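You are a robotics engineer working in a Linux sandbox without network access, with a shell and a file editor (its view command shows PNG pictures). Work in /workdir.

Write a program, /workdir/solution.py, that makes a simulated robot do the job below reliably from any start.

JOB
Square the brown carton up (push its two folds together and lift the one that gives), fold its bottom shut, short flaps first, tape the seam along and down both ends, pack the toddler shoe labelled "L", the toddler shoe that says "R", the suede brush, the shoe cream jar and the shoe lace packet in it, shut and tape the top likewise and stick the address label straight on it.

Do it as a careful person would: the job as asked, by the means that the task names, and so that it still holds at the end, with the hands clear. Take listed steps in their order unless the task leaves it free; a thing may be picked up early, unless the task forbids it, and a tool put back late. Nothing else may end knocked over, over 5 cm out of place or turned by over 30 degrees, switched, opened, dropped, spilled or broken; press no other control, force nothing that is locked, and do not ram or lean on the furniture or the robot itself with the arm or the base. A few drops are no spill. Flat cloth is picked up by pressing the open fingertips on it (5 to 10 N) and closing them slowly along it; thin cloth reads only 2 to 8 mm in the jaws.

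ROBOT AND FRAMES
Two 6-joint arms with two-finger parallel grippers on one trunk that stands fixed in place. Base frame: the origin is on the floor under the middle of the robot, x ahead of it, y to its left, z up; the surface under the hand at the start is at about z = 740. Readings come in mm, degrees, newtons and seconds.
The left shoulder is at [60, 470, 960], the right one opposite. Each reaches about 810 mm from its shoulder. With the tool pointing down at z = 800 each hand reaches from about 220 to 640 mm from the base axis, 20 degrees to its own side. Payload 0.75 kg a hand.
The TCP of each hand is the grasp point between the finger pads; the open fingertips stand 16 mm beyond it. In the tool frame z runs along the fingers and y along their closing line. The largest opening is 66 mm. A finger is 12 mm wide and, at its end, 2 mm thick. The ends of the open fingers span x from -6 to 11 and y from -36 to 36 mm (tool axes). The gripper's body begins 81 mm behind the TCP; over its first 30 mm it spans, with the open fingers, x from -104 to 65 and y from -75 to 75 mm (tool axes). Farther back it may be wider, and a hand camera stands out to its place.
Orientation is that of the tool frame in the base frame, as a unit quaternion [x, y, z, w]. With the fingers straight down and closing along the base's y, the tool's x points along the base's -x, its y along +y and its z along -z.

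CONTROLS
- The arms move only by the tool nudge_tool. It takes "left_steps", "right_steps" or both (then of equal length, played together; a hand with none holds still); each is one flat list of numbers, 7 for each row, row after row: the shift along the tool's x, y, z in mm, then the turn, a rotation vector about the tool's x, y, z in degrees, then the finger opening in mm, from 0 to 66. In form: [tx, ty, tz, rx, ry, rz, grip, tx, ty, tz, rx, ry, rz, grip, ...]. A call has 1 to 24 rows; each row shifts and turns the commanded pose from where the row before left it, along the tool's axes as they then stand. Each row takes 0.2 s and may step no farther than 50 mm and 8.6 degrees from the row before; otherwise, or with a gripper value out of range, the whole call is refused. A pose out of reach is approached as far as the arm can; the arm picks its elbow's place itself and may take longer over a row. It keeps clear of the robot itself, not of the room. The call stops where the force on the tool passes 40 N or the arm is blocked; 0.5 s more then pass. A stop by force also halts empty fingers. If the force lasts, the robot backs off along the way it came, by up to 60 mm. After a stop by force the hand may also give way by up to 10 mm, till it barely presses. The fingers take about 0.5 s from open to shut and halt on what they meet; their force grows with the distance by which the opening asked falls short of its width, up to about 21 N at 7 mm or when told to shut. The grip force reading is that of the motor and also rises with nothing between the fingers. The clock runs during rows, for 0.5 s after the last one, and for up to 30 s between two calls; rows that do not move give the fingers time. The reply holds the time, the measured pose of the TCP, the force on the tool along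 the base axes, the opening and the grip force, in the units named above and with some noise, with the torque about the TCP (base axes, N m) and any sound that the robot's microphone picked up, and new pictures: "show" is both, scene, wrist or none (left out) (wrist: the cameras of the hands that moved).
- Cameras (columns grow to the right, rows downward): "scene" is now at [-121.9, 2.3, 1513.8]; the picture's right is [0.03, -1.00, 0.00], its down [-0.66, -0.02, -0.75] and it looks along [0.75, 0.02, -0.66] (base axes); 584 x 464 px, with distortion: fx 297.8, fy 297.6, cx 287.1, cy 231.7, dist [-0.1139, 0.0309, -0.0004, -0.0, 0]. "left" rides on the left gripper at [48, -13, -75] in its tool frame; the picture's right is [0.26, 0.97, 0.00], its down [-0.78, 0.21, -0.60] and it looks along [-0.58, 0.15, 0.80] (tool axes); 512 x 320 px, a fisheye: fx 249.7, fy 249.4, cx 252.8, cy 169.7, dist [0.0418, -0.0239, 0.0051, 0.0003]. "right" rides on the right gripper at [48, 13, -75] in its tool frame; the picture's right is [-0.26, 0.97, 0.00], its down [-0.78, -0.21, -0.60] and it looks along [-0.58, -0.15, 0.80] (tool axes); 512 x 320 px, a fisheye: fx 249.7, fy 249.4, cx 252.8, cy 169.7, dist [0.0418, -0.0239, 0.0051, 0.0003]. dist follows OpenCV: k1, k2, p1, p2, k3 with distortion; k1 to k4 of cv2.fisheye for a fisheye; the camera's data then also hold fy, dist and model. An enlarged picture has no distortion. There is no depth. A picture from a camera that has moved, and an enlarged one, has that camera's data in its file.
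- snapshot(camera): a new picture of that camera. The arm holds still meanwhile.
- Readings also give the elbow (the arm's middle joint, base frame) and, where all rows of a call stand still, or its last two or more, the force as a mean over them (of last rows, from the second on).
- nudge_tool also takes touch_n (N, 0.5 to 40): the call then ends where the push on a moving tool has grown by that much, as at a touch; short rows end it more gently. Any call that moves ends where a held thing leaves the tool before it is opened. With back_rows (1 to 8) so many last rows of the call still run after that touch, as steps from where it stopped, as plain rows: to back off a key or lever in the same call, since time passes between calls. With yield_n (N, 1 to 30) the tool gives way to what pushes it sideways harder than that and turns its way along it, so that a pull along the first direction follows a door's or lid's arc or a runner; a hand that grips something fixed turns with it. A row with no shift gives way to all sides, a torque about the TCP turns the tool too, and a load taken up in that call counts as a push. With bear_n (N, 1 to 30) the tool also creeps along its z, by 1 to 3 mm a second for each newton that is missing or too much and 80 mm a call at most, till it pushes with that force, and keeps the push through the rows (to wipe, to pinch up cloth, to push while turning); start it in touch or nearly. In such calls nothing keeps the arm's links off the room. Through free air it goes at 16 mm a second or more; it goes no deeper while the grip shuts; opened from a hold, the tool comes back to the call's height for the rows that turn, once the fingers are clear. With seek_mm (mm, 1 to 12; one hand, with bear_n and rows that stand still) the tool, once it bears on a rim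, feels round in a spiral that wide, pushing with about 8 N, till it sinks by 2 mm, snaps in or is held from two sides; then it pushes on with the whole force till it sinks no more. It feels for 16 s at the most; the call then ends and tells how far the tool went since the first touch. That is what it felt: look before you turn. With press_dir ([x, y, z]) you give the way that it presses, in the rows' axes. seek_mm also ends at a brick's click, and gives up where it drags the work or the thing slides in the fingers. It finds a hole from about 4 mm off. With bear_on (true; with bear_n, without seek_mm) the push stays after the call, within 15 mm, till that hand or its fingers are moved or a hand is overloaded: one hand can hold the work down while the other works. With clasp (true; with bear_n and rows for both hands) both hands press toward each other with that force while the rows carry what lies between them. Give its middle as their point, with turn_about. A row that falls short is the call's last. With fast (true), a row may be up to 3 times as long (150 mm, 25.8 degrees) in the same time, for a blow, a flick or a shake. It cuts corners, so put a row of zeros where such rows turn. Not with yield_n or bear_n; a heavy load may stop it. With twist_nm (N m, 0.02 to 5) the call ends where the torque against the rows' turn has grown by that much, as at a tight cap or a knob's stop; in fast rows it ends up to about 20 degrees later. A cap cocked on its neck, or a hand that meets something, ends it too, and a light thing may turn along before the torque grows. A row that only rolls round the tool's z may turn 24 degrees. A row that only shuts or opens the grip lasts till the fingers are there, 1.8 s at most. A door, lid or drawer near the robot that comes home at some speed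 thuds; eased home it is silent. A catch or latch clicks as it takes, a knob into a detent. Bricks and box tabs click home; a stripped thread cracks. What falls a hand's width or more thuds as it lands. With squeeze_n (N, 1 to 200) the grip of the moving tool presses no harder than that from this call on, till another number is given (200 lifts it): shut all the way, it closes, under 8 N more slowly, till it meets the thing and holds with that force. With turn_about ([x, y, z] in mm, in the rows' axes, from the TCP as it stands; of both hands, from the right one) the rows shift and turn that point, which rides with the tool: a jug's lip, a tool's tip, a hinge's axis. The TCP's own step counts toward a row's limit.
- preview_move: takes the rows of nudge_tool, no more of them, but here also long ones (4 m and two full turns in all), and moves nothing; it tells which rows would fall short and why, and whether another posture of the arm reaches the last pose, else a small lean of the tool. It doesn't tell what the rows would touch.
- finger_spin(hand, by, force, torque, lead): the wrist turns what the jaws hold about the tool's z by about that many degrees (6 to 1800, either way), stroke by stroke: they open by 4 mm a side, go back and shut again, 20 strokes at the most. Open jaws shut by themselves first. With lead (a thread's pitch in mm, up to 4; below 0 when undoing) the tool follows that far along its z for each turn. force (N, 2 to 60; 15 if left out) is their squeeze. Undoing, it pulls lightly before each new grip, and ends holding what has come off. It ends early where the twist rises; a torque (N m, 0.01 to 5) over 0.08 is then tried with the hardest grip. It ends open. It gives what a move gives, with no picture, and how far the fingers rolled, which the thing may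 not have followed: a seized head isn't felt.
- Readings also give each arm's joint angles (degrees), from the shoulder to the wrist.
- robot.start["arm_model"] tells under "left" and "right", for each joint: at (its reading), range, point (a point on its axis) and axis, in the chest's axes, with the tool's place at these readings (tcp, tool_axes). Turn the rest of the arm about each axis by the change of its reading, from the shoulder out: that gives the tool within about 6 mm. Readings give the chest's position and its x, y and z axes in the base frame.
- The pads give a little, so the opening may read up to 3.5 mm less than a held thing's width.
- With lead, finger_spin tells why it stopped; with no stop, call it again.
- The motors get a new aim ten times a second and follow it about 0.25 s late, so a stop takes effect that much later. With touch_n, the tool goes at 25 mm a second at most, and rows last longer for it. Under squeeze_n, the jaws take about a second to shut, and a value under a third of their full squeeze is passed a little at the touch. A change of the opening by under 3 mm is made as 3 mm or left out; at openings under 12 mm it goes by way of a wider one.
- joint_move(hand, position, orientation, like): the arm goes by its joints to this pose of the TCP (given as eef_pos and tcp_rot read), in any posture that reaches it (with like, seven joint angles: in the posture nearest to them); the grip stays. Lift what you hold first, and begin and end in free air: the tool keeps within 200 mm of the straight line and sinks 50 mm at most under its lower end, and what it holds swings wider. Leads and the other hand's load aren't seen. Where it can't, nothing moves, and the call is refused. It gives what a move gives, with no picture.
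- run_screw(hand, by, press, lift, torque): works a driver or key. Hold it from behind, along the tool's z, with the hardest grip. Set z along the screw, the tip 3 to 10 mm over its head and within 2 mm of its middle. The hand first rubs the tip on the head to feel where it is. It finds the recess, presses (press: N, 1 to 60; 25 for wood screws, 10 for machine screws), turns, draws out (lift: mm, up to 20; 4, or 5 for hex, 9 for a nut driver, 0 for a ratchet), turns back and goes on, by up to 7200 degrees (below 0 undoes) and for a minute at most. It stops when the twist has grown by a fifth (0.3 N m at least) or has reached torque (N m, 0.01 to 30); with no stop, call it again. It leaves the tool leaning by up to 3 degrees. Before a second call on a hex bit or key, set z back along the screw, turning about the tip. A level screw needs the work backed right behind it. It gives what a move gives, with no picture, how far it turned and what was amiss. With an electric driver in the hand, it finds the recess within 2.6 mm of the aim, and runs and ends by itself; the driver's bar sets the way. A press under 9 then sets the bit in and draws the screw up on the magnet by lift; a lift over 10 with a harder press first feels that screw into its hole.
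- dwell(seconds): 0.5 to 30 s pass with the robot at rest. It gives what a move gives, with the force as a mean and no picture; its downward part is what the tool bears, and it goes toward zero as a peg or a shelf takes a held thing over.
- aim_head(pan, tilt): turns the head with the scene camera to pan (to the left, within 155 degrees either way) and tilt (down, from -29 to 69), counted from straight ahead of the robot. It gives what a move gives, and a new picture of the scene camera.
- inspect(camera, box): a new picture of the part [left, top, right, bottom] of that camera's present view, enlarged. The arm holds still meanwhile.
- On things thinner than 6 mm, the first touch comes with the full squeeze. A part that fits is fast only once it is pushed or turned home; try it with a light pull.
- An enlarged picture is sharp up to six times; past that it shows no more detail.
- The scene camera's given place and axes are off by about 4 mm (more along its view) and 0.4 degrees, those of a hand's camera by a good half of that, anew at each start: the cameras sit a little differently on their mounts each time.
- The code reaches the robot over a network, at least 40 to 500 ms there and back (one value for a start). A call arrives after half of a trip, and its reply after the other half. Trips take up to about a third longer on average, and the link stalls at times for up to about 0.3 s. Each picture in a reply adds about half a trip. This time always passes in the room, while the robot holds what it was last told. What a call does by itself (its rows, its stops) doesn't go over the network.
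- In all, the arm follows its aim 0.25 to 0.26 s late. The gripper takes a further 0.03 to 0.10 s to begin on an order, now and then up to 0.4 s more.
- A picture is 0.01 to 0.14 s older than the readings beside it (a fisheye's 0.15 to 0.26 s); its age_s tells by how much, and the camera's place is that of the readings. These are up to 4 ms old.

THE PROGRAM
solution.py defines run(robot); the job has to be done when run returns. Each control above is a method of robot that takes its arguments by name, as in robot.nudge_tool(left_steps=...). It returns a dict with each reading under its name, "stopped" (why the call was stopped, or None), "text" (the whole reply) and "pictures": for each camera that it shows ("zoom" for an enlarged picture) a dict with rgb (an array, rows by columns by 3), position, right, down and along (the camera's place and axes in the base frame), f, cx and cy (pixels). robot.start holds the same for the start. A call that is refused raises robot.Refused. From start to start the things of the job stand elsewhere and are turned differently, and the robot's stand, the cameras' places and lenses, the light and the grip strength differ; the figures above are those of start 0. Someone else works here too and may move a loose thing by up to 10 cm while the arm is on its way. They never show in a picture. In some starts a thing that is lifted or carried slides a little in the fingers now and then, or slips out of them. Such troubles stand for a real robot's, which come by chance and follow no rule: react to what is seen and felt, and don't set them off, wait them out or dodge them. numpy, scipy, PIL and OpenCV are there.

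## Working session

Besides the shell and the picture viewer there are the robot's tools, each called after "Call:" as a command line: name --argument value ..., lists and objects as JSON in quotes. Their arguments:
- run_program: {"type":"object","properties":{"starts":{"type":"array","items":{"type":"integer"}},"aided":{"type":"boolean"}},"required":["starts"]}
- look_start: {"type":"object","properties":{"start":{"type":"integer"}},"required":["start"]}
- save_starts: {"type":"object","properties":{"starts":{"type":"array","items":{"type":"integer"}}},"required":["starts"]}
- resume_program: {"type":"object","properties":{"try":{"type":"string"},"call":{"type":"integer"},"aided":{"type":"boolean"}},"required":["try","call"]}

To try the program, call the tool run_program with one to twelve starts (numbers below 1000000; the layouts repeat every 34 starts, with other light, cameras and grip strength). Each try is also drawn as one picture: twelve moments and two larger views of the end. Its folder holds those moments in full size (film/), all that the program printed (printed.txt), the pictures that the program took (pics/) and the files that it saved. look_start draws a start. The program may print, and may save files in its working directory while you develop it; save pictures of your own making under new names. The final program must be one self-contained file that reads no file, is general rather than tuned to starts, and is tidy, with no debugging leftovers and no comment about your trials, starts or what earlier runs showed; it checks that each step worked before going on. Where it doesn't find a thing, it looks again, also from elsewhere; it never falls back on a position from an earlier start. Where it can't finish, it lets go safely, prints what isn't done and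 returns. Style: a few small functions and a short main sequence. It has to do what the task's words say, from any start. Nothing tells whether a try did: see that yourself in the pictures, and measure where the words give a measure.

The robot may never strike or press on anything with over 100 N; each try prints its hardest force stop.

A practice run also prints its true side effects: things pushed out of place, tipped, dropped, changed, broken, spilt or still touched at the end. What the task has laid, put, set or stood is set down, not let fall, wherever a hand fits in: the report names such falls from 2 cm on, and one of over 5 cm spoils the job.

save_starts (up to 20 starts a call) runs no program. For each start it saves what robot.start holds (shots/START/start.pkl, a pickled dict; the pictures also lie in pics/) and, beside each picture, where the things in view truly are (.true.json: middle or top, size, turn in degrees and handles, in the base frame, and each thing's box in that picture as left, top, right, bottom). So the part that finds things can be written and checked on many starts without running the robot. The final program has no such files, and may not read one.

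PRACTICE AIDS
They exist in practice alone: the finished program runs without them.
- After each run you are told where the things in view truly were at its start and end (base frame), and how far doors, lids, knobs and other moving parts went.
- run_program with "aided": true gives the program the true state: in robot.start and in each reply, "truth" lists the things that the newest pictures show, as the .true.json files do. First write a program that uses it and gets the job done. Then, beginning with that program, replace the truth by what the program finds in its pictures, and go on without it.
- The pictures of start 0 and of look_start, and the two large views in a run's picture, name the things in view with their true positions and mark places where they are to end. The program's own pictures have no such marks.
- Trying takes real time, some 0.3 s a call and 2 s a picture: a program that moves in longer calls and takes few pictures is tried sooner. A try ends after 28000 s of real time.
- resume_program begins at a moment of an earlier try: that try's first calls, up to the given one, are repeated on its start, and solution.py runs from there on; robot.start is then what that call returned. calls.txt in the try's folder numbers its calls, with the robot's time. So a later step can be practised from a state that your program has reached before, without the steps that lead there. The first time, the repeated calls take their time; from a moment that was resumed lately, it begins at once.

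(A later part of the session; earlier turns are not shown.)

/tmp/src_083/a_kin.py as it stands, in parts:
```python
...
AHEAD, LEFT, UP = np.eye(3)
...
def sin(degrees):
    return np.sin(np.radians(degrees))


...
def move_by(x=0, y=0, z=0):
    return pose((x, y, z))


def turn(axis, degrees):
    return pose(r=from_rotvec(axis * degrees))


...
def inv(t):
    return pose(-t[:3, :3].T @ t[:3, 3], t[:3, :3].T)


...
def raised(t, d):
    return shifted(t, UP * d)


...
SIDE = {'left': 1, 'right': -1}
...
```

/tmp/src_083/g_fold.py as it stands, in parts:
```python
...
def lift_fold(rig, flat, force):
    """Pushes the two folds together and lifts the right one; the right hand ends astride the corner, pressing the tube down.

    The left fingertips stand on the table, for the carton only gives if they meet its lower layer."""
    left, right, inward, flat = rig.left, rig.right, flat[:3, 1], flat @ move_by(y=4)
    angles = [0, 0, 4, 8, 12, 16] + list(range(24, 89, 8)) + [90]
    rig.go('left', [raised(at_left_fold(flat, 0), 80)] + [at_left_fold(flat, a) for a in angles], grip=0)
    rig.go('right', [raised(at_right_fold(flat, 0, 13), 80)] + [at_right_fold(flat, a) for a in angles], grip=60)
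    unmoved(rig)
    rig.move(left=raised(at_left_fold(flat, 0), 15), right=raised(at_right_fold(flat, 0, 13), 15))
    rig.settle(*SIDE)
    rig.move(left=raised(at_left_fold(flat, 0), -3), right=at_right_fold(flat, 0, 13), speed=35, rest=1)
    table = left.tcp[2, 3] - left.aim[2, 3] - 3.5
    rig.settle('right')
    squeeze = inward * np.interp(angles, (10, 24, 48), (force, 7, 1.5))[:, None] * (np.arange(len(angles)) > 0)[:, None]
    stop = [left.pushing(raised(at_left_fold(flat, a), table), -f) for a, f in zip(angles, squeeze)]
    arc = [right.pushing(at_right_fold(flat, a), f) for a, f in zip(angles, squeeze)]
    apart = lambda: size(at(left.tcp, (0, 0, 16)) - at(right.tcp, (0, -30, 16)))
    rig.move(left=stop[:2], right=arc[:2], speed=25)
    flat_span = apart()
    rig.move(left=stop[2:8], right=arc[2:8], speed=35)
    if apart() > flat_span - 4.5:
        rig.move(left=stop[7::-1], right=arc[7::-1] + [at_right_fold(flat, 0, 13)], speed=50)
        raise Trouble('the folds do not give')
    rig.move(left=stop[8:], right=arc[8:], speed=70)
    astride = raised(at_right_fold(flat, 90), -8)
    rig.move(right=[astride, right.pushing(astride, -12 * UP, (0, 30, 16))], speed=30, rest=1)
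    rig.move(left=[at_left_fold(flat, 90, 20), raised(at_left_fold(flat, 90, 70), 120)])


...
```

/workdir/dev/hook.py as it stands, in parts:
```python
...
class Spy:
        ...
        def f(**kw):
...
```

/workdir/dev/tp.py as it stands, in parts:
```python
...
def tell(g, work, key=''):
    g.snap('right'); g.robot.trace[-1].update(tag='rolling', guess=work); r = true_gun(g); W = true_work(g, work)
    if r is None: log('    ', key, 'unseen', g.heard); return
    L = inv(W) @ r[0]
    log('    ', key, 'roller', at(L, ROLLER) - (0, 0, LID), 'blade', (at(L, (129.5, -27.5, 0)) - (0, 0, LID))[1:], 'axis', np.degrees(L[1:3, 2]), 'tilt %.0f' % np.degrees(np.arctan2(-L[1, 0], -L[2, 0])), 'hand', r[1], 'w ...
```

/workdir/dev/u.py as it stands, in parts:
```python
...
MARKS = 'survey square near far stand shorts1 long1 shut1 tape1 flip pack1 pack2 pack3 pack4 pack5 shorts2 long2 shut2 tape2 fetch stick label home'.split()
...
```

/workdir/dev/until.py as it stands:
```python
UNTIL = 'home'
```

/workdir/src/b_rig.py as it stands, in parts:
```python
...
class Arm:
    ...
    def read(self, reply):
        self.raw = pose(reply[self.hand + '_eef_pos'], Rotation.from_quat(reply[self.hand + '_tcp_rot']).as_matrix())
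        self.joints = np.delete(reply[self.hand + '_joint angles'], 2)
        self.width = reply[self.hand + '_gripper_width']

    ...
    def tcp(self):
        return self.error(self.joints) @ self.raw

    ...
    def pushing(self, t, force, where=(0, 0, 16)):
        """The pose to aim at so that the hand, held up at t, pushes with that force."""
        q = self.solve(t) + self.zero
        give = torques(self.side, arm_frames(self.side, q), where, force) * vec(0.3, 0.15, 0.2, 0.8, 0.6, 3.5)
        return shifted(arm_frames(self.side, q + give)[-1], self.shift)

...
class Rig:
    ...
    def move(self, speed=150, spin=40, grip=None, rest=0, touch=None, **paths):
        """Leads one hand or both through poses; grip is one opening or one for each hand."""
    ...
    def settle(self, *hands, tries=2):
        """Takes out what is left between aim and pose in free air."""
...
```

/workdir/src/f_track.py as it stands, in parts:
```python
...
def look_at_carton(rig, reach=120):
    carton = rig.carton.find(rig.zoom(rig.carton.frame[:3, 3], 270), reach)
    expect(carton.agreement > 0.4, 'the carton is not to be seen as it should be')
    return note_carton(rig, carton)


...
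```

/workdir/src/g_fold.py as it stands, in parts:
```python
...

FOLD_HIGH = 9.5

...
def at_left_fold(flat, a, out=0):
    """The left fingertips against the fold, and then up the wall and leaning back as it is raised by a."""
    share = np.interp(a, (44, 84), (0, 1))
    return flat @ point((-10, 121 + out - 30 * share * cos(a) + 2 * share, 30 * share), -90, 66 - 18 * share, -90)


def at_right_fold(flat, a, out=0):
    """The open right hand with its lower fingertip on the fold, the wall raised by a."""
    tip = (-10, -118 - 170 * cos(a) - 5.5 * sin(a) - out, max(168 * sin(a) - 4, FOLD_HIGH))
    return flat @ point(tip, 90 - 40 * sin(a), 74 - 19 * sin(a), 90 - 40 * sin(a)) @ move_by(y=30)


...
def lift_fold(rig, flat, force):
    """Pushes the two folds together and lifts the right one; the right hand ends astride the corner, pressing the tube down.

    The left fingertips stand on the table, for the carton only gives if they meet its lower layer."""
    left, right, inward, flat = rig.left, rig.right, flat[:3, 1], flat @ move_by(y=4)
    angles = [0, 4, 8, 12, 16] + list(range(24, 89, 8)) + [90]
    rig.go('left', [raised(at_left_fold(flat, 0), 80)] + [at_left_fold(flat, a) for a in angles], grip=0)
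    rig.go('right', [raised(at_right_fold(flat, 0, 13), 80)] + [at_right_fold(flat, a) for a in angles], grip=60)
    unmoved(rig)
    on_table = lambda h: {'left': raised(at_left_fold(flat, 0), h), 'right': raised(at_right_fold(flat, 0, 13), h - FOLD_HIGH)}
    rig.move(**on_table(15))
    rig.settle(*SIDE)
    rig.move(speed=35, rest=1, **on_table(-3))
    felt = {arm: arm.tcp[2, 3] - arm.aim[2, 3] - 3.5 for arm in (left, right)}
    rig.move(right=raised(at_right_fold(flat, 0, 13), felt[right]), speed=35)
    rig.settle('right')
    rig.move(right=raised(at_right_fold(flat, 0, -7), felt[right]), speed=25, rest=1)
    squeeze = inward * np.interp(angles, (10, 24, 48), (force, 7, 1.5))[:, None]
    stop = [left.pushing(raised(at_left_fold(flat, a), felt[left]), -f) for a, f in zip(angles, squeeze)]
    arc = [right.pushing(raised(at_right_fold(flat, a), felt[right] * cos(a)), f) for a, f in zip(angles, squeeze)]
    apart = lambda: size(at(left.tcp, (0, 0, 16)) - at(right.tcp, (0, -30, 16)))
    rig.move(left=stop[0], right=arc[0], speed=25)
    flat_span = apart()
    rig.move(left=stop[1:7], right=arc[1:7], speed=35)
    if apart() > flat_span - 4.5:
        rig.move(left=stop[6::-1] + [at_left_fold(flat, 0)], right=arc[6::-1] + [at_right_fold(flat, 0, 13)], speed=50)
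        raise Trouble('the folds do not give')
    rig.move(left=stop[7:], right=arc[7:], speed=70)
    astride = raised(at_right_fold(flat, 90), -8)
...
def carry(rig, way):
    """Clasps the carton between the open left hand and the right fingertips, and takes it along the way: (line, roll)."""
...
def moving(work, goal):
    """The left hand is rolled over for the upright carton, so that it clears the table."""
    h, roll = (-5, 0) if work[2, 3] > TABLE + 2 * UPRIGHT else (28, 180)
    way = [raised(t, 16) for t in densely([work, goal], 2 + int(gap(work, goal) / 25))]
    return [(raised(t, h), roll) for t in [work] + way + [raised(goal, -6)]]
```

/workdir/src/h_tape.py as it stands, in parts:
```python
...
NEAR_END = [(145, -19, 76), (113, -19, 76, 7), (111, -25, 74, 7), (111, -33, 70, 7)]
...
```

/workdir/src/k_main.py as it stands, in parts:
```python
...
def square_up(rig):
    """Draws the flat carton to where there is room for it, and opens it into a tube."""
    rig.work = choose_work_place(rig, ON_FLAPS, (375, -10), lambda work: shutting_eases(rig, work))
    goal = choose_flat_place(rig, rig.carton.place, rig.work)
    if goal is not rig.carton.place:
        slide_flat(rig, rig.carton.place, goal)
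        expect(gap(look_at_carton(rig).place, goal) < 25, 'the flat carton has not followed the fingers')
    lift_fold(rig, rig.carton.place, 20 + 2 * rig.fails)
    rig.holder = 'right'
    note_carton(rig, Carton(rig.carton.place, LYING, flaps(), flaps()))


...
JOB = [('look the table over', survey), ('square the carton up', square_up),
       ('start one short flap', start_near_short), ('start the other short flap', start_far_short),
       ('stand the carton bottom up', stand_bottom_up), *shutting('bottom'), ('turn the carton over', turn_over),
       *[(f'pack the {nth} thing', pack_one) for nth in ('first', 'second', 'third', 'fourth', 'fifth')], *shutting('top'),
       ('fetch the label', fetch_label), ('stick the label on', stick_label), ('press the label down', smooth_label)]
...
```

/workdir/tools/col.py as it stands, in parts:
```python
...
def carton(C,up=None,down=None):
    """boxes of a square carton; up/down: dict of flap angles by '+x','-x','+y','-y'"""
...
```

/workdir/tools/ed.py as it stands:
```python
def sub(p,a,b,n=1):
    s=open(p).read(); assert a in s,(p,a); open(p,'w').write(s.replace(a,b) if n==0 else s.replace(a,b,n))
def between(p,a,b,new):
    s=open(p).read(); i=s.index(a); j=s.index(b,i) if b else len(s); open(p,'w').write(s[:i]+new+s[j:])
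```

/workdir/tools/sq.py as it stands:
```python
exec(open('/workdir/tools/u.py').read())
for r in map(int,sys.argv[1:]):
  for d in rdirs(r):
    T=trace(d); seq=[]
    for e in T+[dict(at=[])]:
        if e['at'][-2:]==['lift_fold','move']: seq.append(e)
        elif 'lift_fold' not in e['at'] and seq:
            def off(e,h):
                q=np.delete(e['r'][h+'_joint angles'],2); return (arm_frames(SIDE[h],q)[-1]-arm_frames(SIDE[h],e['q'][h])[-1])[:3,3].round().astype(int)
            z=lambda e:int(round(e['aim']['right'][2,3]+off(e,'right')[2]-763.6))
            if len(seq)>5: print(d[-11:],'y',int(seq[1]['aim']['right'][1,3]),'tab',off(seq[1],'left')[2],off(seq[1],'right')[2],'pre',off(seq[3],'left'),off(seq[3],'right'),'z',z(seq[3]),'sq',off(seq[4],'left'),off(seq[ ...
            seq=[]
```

Call:
run_program --starts '[63]' --aided true

```text
start 63: the program ran to its end; ended at 88 s after 69 calls; force stops 0; side effects: pc carton back is still touched; picture: runs/086_start63/film.png
truly, at the start (base frame, mm): toddler shoe middle [348.0, 482.0, 762.0], turned -11.0 degrees; brown carton inside top [380.0, 196.0, 828.0], turned -85.0 degrees; toddler shoe middle [586.0, 264.0, 762.0], turned 94.0 degrees; suede brush middle [485.0, 428.0, 754.0], turned 140.0 degrees; shoe cream jar middle [406.0, 583.0, 759.0], turned 140.0 degrees; shoe lace packet middle [600.0, 451.0, 751.0], turned 154.0 degrees; address label middle [394.0, -378.0, 815.0], turned -116.0 degrees; brown carton back bottom flap middle [347.0, 23.0, 752.0], turned to 0.0 degrees (shut 90.0, open 0.0); brown carton back wall middle [440.0, 31.0, 752.0], turned to 178.0 degrees (shut 90.0, open 0.0); brown carton front bottom flap middle [331.0, 192.0, 742.0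], turned to 0.0 degrees (shut 90.0, open 0.0); brown carton left bottom flap middle [332.0, 227.0, 749.0], turned to 0.0 degrees (shut 90.0, open 0.0); brown carton back top flap middle [534.0, 40.0, 752.0], turned to 0.0 degrees (shut 90.0, open 0.0); red tape gun middle [456.0, -154.0, 769.0], turned -1.0 degrees; brown carton left wall middle [421.0, 235.0, 749.0], turned to 2.0 degrees (shut 90.0, open 0.0); brown carton left top flap middle [511.0, 244.0, 749.0], turned to 0.0 degrees (shut 90.0, open 0.0)
truly, at the end (base frame, mm): brown carton middle [405.0, 209.0, 743.0], turned -90.0 degrees; toddler shoe middle [348.0, 482.0, 762.0], turned -11.0 degrees; brown carton inside top [360.0, 208.0, 830.0], turned -90.0 degrees; toddler shoe middle [586.0, 264.0, 762.0], turned 94.0 degrees; suede brush middle [485.0, 428.0, 754.0], turned 140.0 degrees; shoe cream jar middle [406.0, 583.0, 759.0], turned 140.0 degrees; shoe lace packet middle [600.0, 451.0, 751.0], turned 154.0 degrees; address label middle [394.0, -378.0, 815.0], turned -116.0 degrees; brown carton back wall middle [405.0, 39.0, 751.0], turned to 178.0 degrees (shut 90.0, open 0.0); brown carton right bottom flap middle [315.0, 4.0, 744.0], turned to 0.0 degrees (shut 90.0, open 0.0); brown carton left wall middle [405.0, 244.0, 751.0], turned to 2.0 degrees (shut 90.0, open 0.0); brown carton back bottom flap middle [311.0, 39.0, 751.0], turned to 0.0 degrees (shut 90.0, open 0.0); brown carton left bottom flap middle [315.0, 244.0, 751.0], turned to 0.0 degrees (shut 90.0, open 0.0); brown carton back top flap middle [498.0, 39.0, 751.0], turned to 0.0 degrees (shut 90.0, open 0.0); brown carton left top flap middle [495.0, 244.0, 751.0], turned to 0.0 degrees (shut 90.0, open 0.0); red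 tape gun middle [456.0, -154.0, 769.0], turned -1.0 degrees
truly, parts that move: brown carton back bottom flap turns from 90 (shut) to 0 (open) degrees: 0 at the start, 0 to 0 on the way, 0 at the end; brown carton back wall turns from 90 (shut) to 0 (open) degrees: 178 at the start, 178 to 178 on the way, 178 at the end; brown carton front bottom flap turns from 90 (shut) to 0 (open) degrees: 0 at the start, 0 to 0 on the way, 0 at the end; brown carton left bottom flap turns from 90 (shut) to 0 (open) degrees: 0 at the start, 0 to 0 on the way, 0 at the end; brown carton back top flap turns from 90 (shut) to 0 (open) degrees: 0 at the start, 0 to 0 on the way, 0 at the end; brown carton left wall turns from 90 (shut) to 0 (open) degrees: 2 at the start, 2 to 2 on the way, 2 at the end; brown carton left top flap turns from 90 (shut) to 0 (open) degrees: 0 at the start, 0 to 0 on the way, 0 at the end; brown carton front top flap turns from 90 (shut) to 0 (open) degrees: 0 at the start, 0 to 0 on the way, 0 at the end
```

```bash
cd /workdir && grep -E "^(out|over|table|ready)" runs/086*/log.txt | sed -e 's/array//g' -e 's/  */ /g'
```

```text
over L [-12.3 121.5 13. ] R [ -9.6 -302.4 12.2] ('', ([-5.9, 2. ]), 0) ('back wall', ([-175.9, 12. ]), 178.0) ('left wall', ([29.1, 9. ]), 2.0) F 1.0 -8.0
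table L [-11.8 120.9 1.4] R [ -10.1 -301.4 -0.4] ('', ([-5.9, 2. ]), 0) ('back wall', ([-175.9, 12. ]), 178.0) ('left wall', ([29.1, 9. ]), 2.0) F 8.3 -8.8
ready L [-11.7 120.8 1.4] R [ -9.3 -301.3 8.8] ('', ([-5.9, 2. ]), 0) ('back wall', ([-175.9, 12. ]), 178.0) ('left wall', ([29.1, 9. ]), 2.0) F 9.8 4.7
out 4 L [-11.8 120.9 1.4] R [ -9.6 -291.8 10.5] ('', ([-5.9, 4. ]), 1) ('back wall', ([-175.9, 11. ]), 178.0) ('left wall', ([29.1, 11. ]), 2.0) F 9.3 -8.5
out 0 L [-11.8 120.9 1.4] R [ -9. -287.2 10.9] ('', ([-5.9, 3. ]), 1) ('back wall', ([-175.9, 11. ]), 178.0) ('left wall', ([29.1, 11. ]), 2.0) F 8.8 -9.4
out -4 L [-11.8 120.9 1.4] R [ -9.4 -283.1 10.7] ('', ([-4.9, 3. ]), 1) ('back wall', ([-174.9, 11. ]), 178.0) ('left wall', ([30.1, 11. ]), 2.0) F 9.4 -8.9
out -8 L [-11.8 120.9 1.4] R [ -9.5 -279.1 11.4] ('', ([-4.9, 3. ]), 1) ('back wall', ([-174.9, 11. ]), 178.0) ('left wall', ([30.1, 10. ]), 2.0) F 9.6 -10.1
out -12 L [-11.8 120.9 1.4] R [ -9.8 -276. 11.4] ('', ([-4.9, 3. ]), 1) ('back wall', ([-174.9, 11. ]), 178.0) ('left wall', ([30.1, 10. ]), 2.0) F 9.5 -9.1
out -18 L [-11.8 120.8 1.4] R [ -10.6 -270.3 11. ] ('', ([-4.9, 3. ]), 1) ('back wall', ([-174.9, 11. ]), 178.0) ('left wall', ([30.1, 11. ]), 2.0) F 9.7 -9.5
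```

```bash
cd /workdir && sed -i 's/^FOLD_HIGH = 9.5/FOLD_HIGH = 5/' src/g_fold.py && sed -i 's/20 + 2 \* rig.fails/22 + 2 * rig.fails/' src/k_main.py && echo "UNTIL = 'square'" > dev/x8.py && python3 tools/mk.py u.py,x8.py
```

```text
(no output)
```

Call:
run_program --starts '[63,28,12,61]' --aided true

```text
start 63: the program ran to its end; ended at 94 s after 60 calls; force stops 0; side effects: pc carton right is still touched; picture: runs/087_start63/film.png
truly, at the start (base frame, mm): toddler shoe middle [348.0, 482.0, 762.0], turned -11.0 degrees; brown carton inside top [380.0, 196.0, 828.0], turned -85.0 degrees; toddler shoe middle [586.0, 264.0, 762.0], turned 94.0 degrees; suede brush middle [485.0, 428.0, 754.0], turned 140.0 degrees; shoe cream jar middle [406.0, 583.0, 759.0], turned 140.0 degrees; shoe lace packet middle [600.0, 451.0, 751.0], turned 154.0 degrees; address label middle [394.0, -378.0, 815.0], turned -116.0 degrees; brown carton back bottom flap middle [347.0, 23.0, 752.0], turned to 0.0 degrees (shut 90.0, open 0.0); brown carton back wall middle [440.0, 31.0, 752.0], turned to 178.0 degrees (shut 90.0, open 0.0); brown carton front bottom flap middle [331.0, 192.0, 742.0], turned to 0.0 degrees (shut 90.0, open 0.0); brown carton left bottom flap middle [332.0, 227.0, 749.0], turned to 0.0 degrees (shut 90.0, open 0.0); brown carton back top flap middle [534.0, 40.0, 752.0], turned to 0.0 degrees (shut 90.0, open 0.0); red tape gun middle [456.0, -154.0, 769.0], turned -1.0 degrees; brown carton left wall middle [421.0, 235.0, 749.0], turned to 2.0 degrees (shut 90.0, open 0.0); brown carton left top flap middle [511.0, 244.0, 749.0], turned to 0.0 degrees (shut 90.0, open 0.0)
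truly, at the end (base frame, mm): brown carton middle [408.0, 213.0, 742.0], turned -89.0 degrees; toddler shoe middle [348.0, 482.0, 762.0], turned -11.0 degrees; brown carton inside top [363.0, 212.0, 828.0], turned -89.0 degrees; toddler shoe middle [586.0, 264.0, 762.0], turned 94.0 degrees; suede brush middle [485.0, 428.0, 754.0], turned 140.0 degrees; shoe cream jar middle [406.0, 583.0, 759.0], turned 140.0 degrees; shoe lace packet middle [600.0, 451.0, 751.0], turned 154.0 degrees; address label middle [394.0, -378.0, 815.0], turned -116.0 degrees; brown carton back wall middle [408.0, 208.0, 915.0], turned to 91.6 degrees (shut 90.0, open 0.0); brown carton left wall middle [406.0, 332.0, 829.0], turned to 88.4 degrees (shut 90.0, open 0.0); brown carton right wall middle [410.0, 89.0, 829.0], turned to 88.4 degrees (shut 90.0, open 0.0); brown carton back bottom flap middle [314.0, 206.0, 915.0], turned to 0.1 degrees (shut 90.0, open 0.0); brown carton right bottom flap middle [320.0, 87.0, 828.0], turned to 0.0 degrees (shut 90.0, open 0.0); brown carton left bottom flap middle [316.0, 331.0, 829.0], turned to 0.0 degrees (shut 90.0, open 0.0); brown carton left top flap middle [496.0, 334.0, 829.0], turned to 0.0 degrees (shut 90.0, open 0.0); brown carton back top flap middle [502.0, 210.0, 915.0], turned to 0.1 degrees (shut 90.0, open 0.0)
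truly, parts that move: brown carton back bottom flap turns from 90 (shut) to 0 (open) degrees: 0 at the start, 0 to 0.1 on the way, 0.1 at the end; brown carton back wall turns from 90 (shut) to 0 (open) degrees: 178 at the start, 84.5 to 178 on the way, 91.6 at the end; brown carton front bottom flap turns from 90 (shut) to 0 (open) degrees: 0 at the start, 0 to 0.4 on the way, 0.4 at the end; brown carton left bottom flap turns from 90 (shut) to 0 (open) degrees: 0 at the start, 0 to 0 on the way, 0 at the end; brown carton back top flap turns from 90 (shut) to 0 (open) degrees: 0 at the start, 0 to 0.1 on the way, 0.1 at the end; brown carton left wall turns from 90 (shut) to 0 (open) degrees: 2 at the start, 2 to 95.5 on the way, 88.4 at the end; brown carton left top flap turns from 90 (shut) to 0 (open) degrees: 0 at the start, 0 to 0 on the way, 0 at the end; brown carton front top flap turns from 90 (shut) to 0 (open) degrees: 0 at the start, 0 to 0 on the way, 0 at the end

start 28: the program ran to its end; ended at 100 s after 59 calls; force stops 0; side effects: pc carton right is still touched; picture: runs/087_start28/film.png
truly, at the start (base frame, mm): toddler shoe middle [440.0, 502.0, 762.0], turned -11.0 degrees; brown carton inside top [427.0, 228.0, 828.0], turned -98.0 degrees; toddler shoe middle [339.0, 399.0, 762.0], turned 8.0 degrees; suede brush middle [439.0, 605.0, 754.0], turned 167.0 degrees; shoe cream jar middle [321.0, 572.0, 759.0], turned -20.0 degrees; shoe lace packet middle [555.0, 435.0, 751.0], turned 75.0 degrees; address label middle [524.0, -363.0, 815.0], turned -122.0 degrees; brown carton back bottom flap middle [355.0, 66.0, 752.0], turned to 0.0 degrees (shut 90.0, open 0.0); brown carton back wall middle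 [448.0, 53.0, 752.0], turned to 178.0 degrees (shut 90.0, open 0.0); brown carton left bottom flap middle [386.0, 268.0, 749.0], turned to 0.0 degrees (shut 90.0, open 0.0); brown carton front bottom flap middle [378.0, 234.0, 742.0], turned to 0.0 degrees (shut 90.0, open 0.0); brown carton left wall middle [476.0, 256.0, 749.0], turned to 2.0 degrees (shut 90.0, open 0.0); brown carton back top flap middle [541.0, 40.0, 752.0], turned to 0.0 degrees (shut 90.0, open 0.0); red tape gun middle [474.0, -173.0, 769.0], turned -8.0 degrees; brown carton left top flap middle [565.0, 244.0, 749.0], turned to 0.0 degrees (shut 90.0, open 0.0); brown carton front top flap middle [564.0, 209.0, 742.0], turned to 0.0 degrees (shut 90.0, open 0.0)
truly, at the end (base frame, mm): brown carton middle [442.0, 206.0, 742.0], turned -90.0 degrees; toddler shoe middle [440.0, 502.0, 762.0], turned -11.0 degrees; brown carton inside top [397.0, 206.0, 828.0], turned -90.0 degrees; toddler shoe middle [339.0, 399.0, 762.0], turned 8.0 degrees; suede brush middle [439.0, 605.0, 754.0], turned 167.0 degrees; shoe cream jar middle [321.0, 572.0, 759.0], turned -20.0 degrees; shoe lace packet middle [555.0, 435.0, 751.0], turned 75.0 degrees; address label middle [524.0, -363.0, 815.0], turned -122.0 degrees; brown carton back wall middle [441.0, 202.0, 915.0], turned to 91.6 degrees (shut 90.0, open 0.0); brown carton left wall middle [441.0, 326.0, 829.0], turned to 88.4 degrees (shut 90.0, open 0.0); brown carton right wall middle [442.0, 82.0, 829.0], turned to 88.4 degrees (shut 90.0, open 0.0); brown carton back bottom flap middle [348.0, 201.0, 915.0], turned to 0.1 degrees (shut 90.0, open 0.0); brown carton right bottom flap middle [352.0, 82.0, 828.0], turned to 0.0 degrees (shut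 90.0, open 0.0); brown carton left bottom flap middle [351.0, 325.0, 829.0], turned to 0.0 degrees (shut 90.0, open 0.0); brown carton left top flap middle [531.0, 326.0, 829.0], turned to 0.0 degrees (shut 90.0, open 0.0); brown carton back top flap middle [535.0, 202.0, 915.0], turned to 0.1 degrees (shut 90.0, open 0.0)
truly, parts that move: brown carton back bottom flap turns from 90 (shut) to 0 (open) degrees: 0 at the start, 0 to 0.1 on the way, 0.1 at the end; brown carton back wall turns from 90 (shut) to 0 (open) degrees: 178 at the start, 84.9 to 178 on the way, 91.6 at the end; brown carton left bottom flap turns from 90 (shut) to 0 (open) degrees: 0 at the start, 0 to 0 on the way, 0 at the end; brown carton front bottom flap turns from 90 (shut) to 0 (open) degrees: 0 at the start, 0 to 0.2 on the way, 0.1 at the end; brown carton left wall turns from 90 (shut) to 0 (open) degrees: 2 at the start, 2 to 95.1 on the way, 88.4 at the end; brown carton back top flap turns from 90 (shut) to 0 (open) degrees: 0 at the start, 0 to 0.1 on the way, 0.1 at the end; brown carton left top flap turns from 90 (shut) to 0 (open) degrees: 0 at the start, 0 to 0 on the way, 0 at the end; brown carton front top flap turns from 90 (shut) to 0 (open) degrees: 0 at the start, 0 to 0 on the way, 0 at the end

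start 12: the program ran to its end; ended at 82 s after 46 calls; force stops 0; side effects: pc carton right is still touched; picture: runs/087_start12/film.png
truly, at the start (base frame, mm): brown carton middle [441.0, 100.0, 742.0], turned -90.0 degrees; toddler shoe middle [371.0, 385.0, 762.0], turned 0.0 degrees; brown carton inside top [396.0, 100.0, 828.0], turned -90.0 degrees; toddler shoe middle [669.0, 396.0, 762.0], turned -71.0 degrees; suede brush middle [504.0, 267.0, 754.0], turned -34.0 degrees; shoe cream jar middle [558.0, 453.0, 759.0], turned -73.0 degrees; shoe lace packet middle [606.0, 263.0, 751.0], turned -88.0 degrees; address label middle [511.0, -450.0, 815.0], turned -90.0 degrees; brown carton back bottom flap middle [347.0, -70.0, 752.0], turned to 0.0 degrees (shut 90.0, open 0.0); brown carton back wall middle [441.0, -70.0, 752.0], turned to 178.0 degrees (shut 90.0, open 0.0); brown carton front bottom flap middle [347.0, 100.0, 742.0], turned to 0.0 degrees (shut 90.0, open 0.0); brown carton back top flap middle [535.0, -70.0, 752.0], turned to 0.0 degrees (shut 90.0, open 0.0); brown carton left bottom flap middle [351.0, 135.0, 749.0], turned to 0.0 degrees (shut 90.0, open 0.0); brown carton left wall middle [441.0, 135.0, 749.0], turned to 2.0 degrees (shut 90.0, open 0.0); red tape gun middle [455.0, -298.0, 769.0], turned 5.0 degrees; brown carton front top flap middle [535.0, 100.0, 742.0], turned to 0.0 degrees (shut 90.0, open 0.0)
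truly, at the end (base frame, mm): brown carton middle [446.0, 103.0, 742.0], turned -90.0 degrees; toddler shoe middle [371.0, 385.0, 762.0], turned 0.0 degrees; brown carton inside top [401.0, 103.0, 828.0], turned -90.0 degrees; toddler shoe middle [669.0, 396.0, 762.0], turned -71.0 degrees; suede brush middle [504.0, 268.0, 754.0], turned -33.0 degrees; shoe cream jar middle [558.0, 453.0, 759.0], turned -73.0 degrees; shoe lace packet middle [606.0, 263.0, 751.0], turned -88.0 degrees; address label middle [511.0, -450.0, 815.0], turned -90.0 degrees; brown carton left wall middle [445.0, 225.0, 829.0], turned to 90.4 degrees (shut 90.0, open 0.0); brown carton back wall middle [445.0, 104.0, 915.0], turned to 89.6 degrees (shut 90.0, open 0.0); brown carton right wall middle [446.0, -18.0, 829.0], turned to 90.4 degrees (shut 90.0, open 0.0); brown carton back bottom flap middle [352.0, 104.0, 915.0], turned to 0.0 degrees (shut 90.0, open 0.0); brown carton left bottom flap middle [355.0, 225.0, 829.0], turned to 0.0 degrees (shut 90.0, open 0.0); brown carton right bottom flap middle [356.0, -19.0, 828.0], turned to 0.1 degrees (shut 90.0, open 0.0); brown carton left top flap middle [535.0, 226.0, 829.0], turned to 0.1 degrees (shut 90.0, open 0.0); brown carton back top flap middle [539.0, 105.0, 916.0], turned to 0.0 degrees (shut 90.0, open 0.0)
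truly, parts that move: brown carton back bottom flap turns from 90 (shut) to 0 (open) degrees: 0 at the start, 0 to 0 on the way, 0 at the end; brown carton back wall turns from 90 (shut) to 0 (open) degrees: 178 at the start, 86.7 to 178 on the way, 89.6 at the end; brown carton front bottom flap turns from 90 (shut) to 0 (open) degrees: 0 at the start, 0 to 0.3 on the way, 0.3 at the end; brown carton back top flap turns from 90 (shut) to 0 (open) degrees: 0 at the start, 0 to 0 on the way, 0 at the end; brown carton left bottom flap turns from 90 (shut) to 0 (open) degrees: 0 at the start, 0 to 0 on the way, 0 at the end; brown carton left wall turns from 90 (shut) to 0 (open) degrees: 2 at the start, 2 to 93.3 on the way, 90.4 at the end; brown carton front top flap turns from 90 (shut) to 0 (open) degrees: 0 at the start, 0 to 0 on the way, 0 at the end; brown carton left top flap turns from 90 (shut) to 0 (open) degrees: 0 at the start, 0 to 0.1 on the way, 0.1 at the end

start 61: the program ran to its end; ended at 93 s after 60 calls; force stops 0; side effects: pc carton right is still touched; picture: runs/087_start61/film.png
truly, at the start (base frame, mm): brown carton middle [290.0, 147.0, 742.0], turned -79.0 degrees; toddler shoe middle [334.0, 442.0, 762.0], turned 8.0 degrees; brown carton inside top [246.0, 138.0, 828.0], turned -79.0 degrees; toddler shoe middle [390.0, 352.0, 762.0], turned 10.0 degrees; suede brush middle [433.0, 541.0, 754.0], turned -50.0 degrees; shoe cream jar middle [568.0, 262.0, 759.0], turned 17.0 degrees; shoe lace packet middle [618.0, 420.0, 751.0], turned 128.0 degrees; address label middle [556.0, -433.0, 815.0], turned -81.0 degrees; brown carton back wall middle [323.0, -20.0, 752.0], turned to 178.0 degrees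 (shut 90.0, open 0.0); brown carton back bottom flap middle [231.0, -38.0, 752.0], turned to 0.0 degrees (shut 90.0, open 0.0); brown carton back top flap middle [415.0, -1.0, 752.0], turned to 0.0 degrees (shut 90.0, open 0.0); brown carton front bottom flap middle [198.0, 129.0, 742.0], turned to 0.0 degrees (shut 90.0, open 0.0); brown carton left wall middle [283.0, 181.0, 749.0], turned to 2.0 degrees (shut 90.0, open 0.0); brown carton left bottom flap middle [195.0, 164.0, 749.0], turned to 0.0 degrees (shut 90.0, open 0.0); brown carton front top flap middle [382.0, 165.0, 742.0], turned to 0.0 degrees (shut 90.0, open 0.0); brown carton left top flap middle [371.0, 199.0, 749.0], turned to 0.0 degrees (shut 90.0, open 0.0)
truly, at the end (base frame, mm): brown carton middle [384.0, 143.0, 742.0], turned -89.0 degrees; toddler shoe middle [334.0, 442.0, 762.0], turned 8.0 degrees; brown carton inside top [339.0, 142.0, 828.0], turned -89.0 degrees; toddler shoe middle [390.0, 352.0, 762.0], turned 10.0 degrees; suede brush middle [433.0, 541.0, 754.0], turned -50.0 degrees; shoe cream jar middle [568.0, 262.0, 759.0], turned 17.0 degrees; shoe lace packet middle [618.0, 420.0, 751.0], turned 128.0 degrees; address label middle [556.0, -433.0, 815.0], turned -81.0 degrees; brown carton back wall middle [384.0, 141.0, 915.0], turned to 90.5 degrees (shut 90.0, open 0.0); brown carton left wall middle [381.0, 264.0, 829.0], turned to 89.5 degrees (shut 90.0, open 0.0); brown carton right wall middle [387.0, 20.0, 829.0], turned to 89.5 degrees (shut 90.0, open 0.0); brown carton back bottom flap middle [290.0, 139.0, 915.0], turned to 0.0 degrees (shut 90.0, open 0.0); brown carton left bottom flap middle [291.0, 262.0, 829.0], turned to 0.0 degrees (shut 90.0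, open 0.0); brown carton right bottom flap middle [297.0, 19.0, 828.0], turned to 0.2 degrees (shut 90.0, open 0.0); brown carton left top flap middle [471.0, 266.0, 829.0], turned to 0.0 degrees (shut 90.0, open 0.0); brown carton back top flap middle [478.0, 144.0, 915.0], turned to 0.0 degrees (shut 90.0, open 0.0)
truly, parts that move: brown carton back wall turns from 90 (shut) to 0 (open) degrees: 178 at the start, 84.2 to 178 on the way, 90.5 at the end; brown carton back bottom flap turns from 90 (shut) to 0 (open) degrees: 0 at the start, 0 to 0 on the way, 0 at the end; brown carton back top flap turns from 90 (shut) to 0 (open) degrees: 0 at the start, 0 to 0 on the way, 0 at the end; brown carton front bottom flap turns from 90 (shut) to 0 (open) degrees: 0 at the start, 0 to 0.4 on the way, 0.4 at the end; brown carton left wall turns from 90 (shut) to 0 (open) degrees: 2 at the start, 2 to 95.8 on the way, 89.5 at the end; brown carton left bottom flap turns from 90 (shut) to 0 (open) degrees: 0 at the start, 0 to 0 on the way, 0 at the end; brown carton front top flap turns from 90 (shut) to 0 (open) degrees: 0 at the start, 0 to 0 on the way, 0 at the end; brown carton left top flap turns from 90 (shut) to 0 (open) degrees: 0 at the start, 0 to 0 on the way, 0 at the end
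```

```bash
cd /workdir && python3 tools/sq.py 87
```

```text
087_start12 y -172 tab 4 2 pre [-1  0  4] [ 4 -6 -2] z 2 sq [ 6 21 -5] [ 12 -24 -10] z 4 F 21 -18 up [ 5 -8 -2] OK
087_start28 y -71 tab 4 3 pre [-1  0  4] [ 2 -6 -3] z 2 sq [ 5 21 -3] [ 15 -27 -16] z 2 F 22 -10 up [ 6 -9 -2] OK
087_start61 y -135 tab 3 3 pre [-1  1  3] [ 1 -5 -3] z 2 sq [ 5 17 -4] [ 11 -19 -13] z 3 F 24 -20 up [ 4 -6 -1] OK
087_start63 y -62 tab 4 2 pre [-2  2  4] [ 4 -6  0] z 4 sq [ 4 19 -3] [ 13 -23 -12] z 5 F 25 -12 up [ 6 -7 -3] OK
```

```bash
cd /workdir && cat > /tmp/e.py <<'E'
exec(open('/workdir/tools/ed.py').read())
G='src/g_fold.py'
between(G,'    on_table = lambda','    apart = lambda','''    rig.move(left=raised(at_left_fold(flat, 0), 15), right=raised(at_right_fold(flat, 0, 13), 15))
    rig.settle(*SIDE)
    rig.move(left=raised(at_left_fold(flat, 0), -3), right=at_right_fold(flat, 0, 13), speed=35, rest=1)
    table = left.tcp[2, 3] - left.aim[2, 3] - 3.5
    rig.move(right=at_right_fold(flat, 0, -7), speed=25, rest=1)
    squeeze = inward * np.interp(angles, (10, 24, 48), (force, 7, 1.5))[:, None]
    stop = [left.pushing(raised(at_left_fold(flat, a), table), -f) for a, f in zip(angles, squeeze)]
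    arc = [right.pushing(at_right_fold(flat, a), f) for a, f in zip(angles, squeeze)]
''')
sub(G,'max(168 * sin(a) - 4, FOLD_HIGH)','max(168 * sin(a) - 4, 3)')
sub(G,'FOLD_HIGH = 9.5\n\n\n' if 0 else 'FOLD_HIGH = 5\n\n\n','')
sub(G,'The left fingertips stand on the table, for the carton only gives if they meet its lower layer.','The fingertips keep close to the table, for the carton only gives if they meet its lower layer.')
E
python3 /tmp/e.py
cat > dev/x9.py <<'E'
# near-wall roller truth, and a forced carry of the packed carton
def roll(rig, work, keys, speed=40, force=0, f=roll):
    f(rig, work, keys, speed, force)
    if keys[-1] == NEAR_END[-1]: tell(rig, work, keys[-1])
def fold_shorts_x(rig, f=fold_shorts):
    if not rig.fails:
        goal = rig.work @ move_by(25, 30) @ turn(UP, 6)
        carry(rig, moving(rig.carton.frame, goal)); rig.carton.place = goal @ inv(rig.carton.attitude); look_at_carton(rig)
        carry(rig, moving(rig.carton.frame, rig.work)); rig.carton.place = rig.work @ inv(rig.carton.attitude); look_at_carton(rig)
    f(rig)
JOB[MARKS.index('shorts2')] = ('shorts2', fold_shorts_x)
E
python3 tools/mk.py u.py,until.py,tp.py,x9.py
```

```text
(no output)
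```

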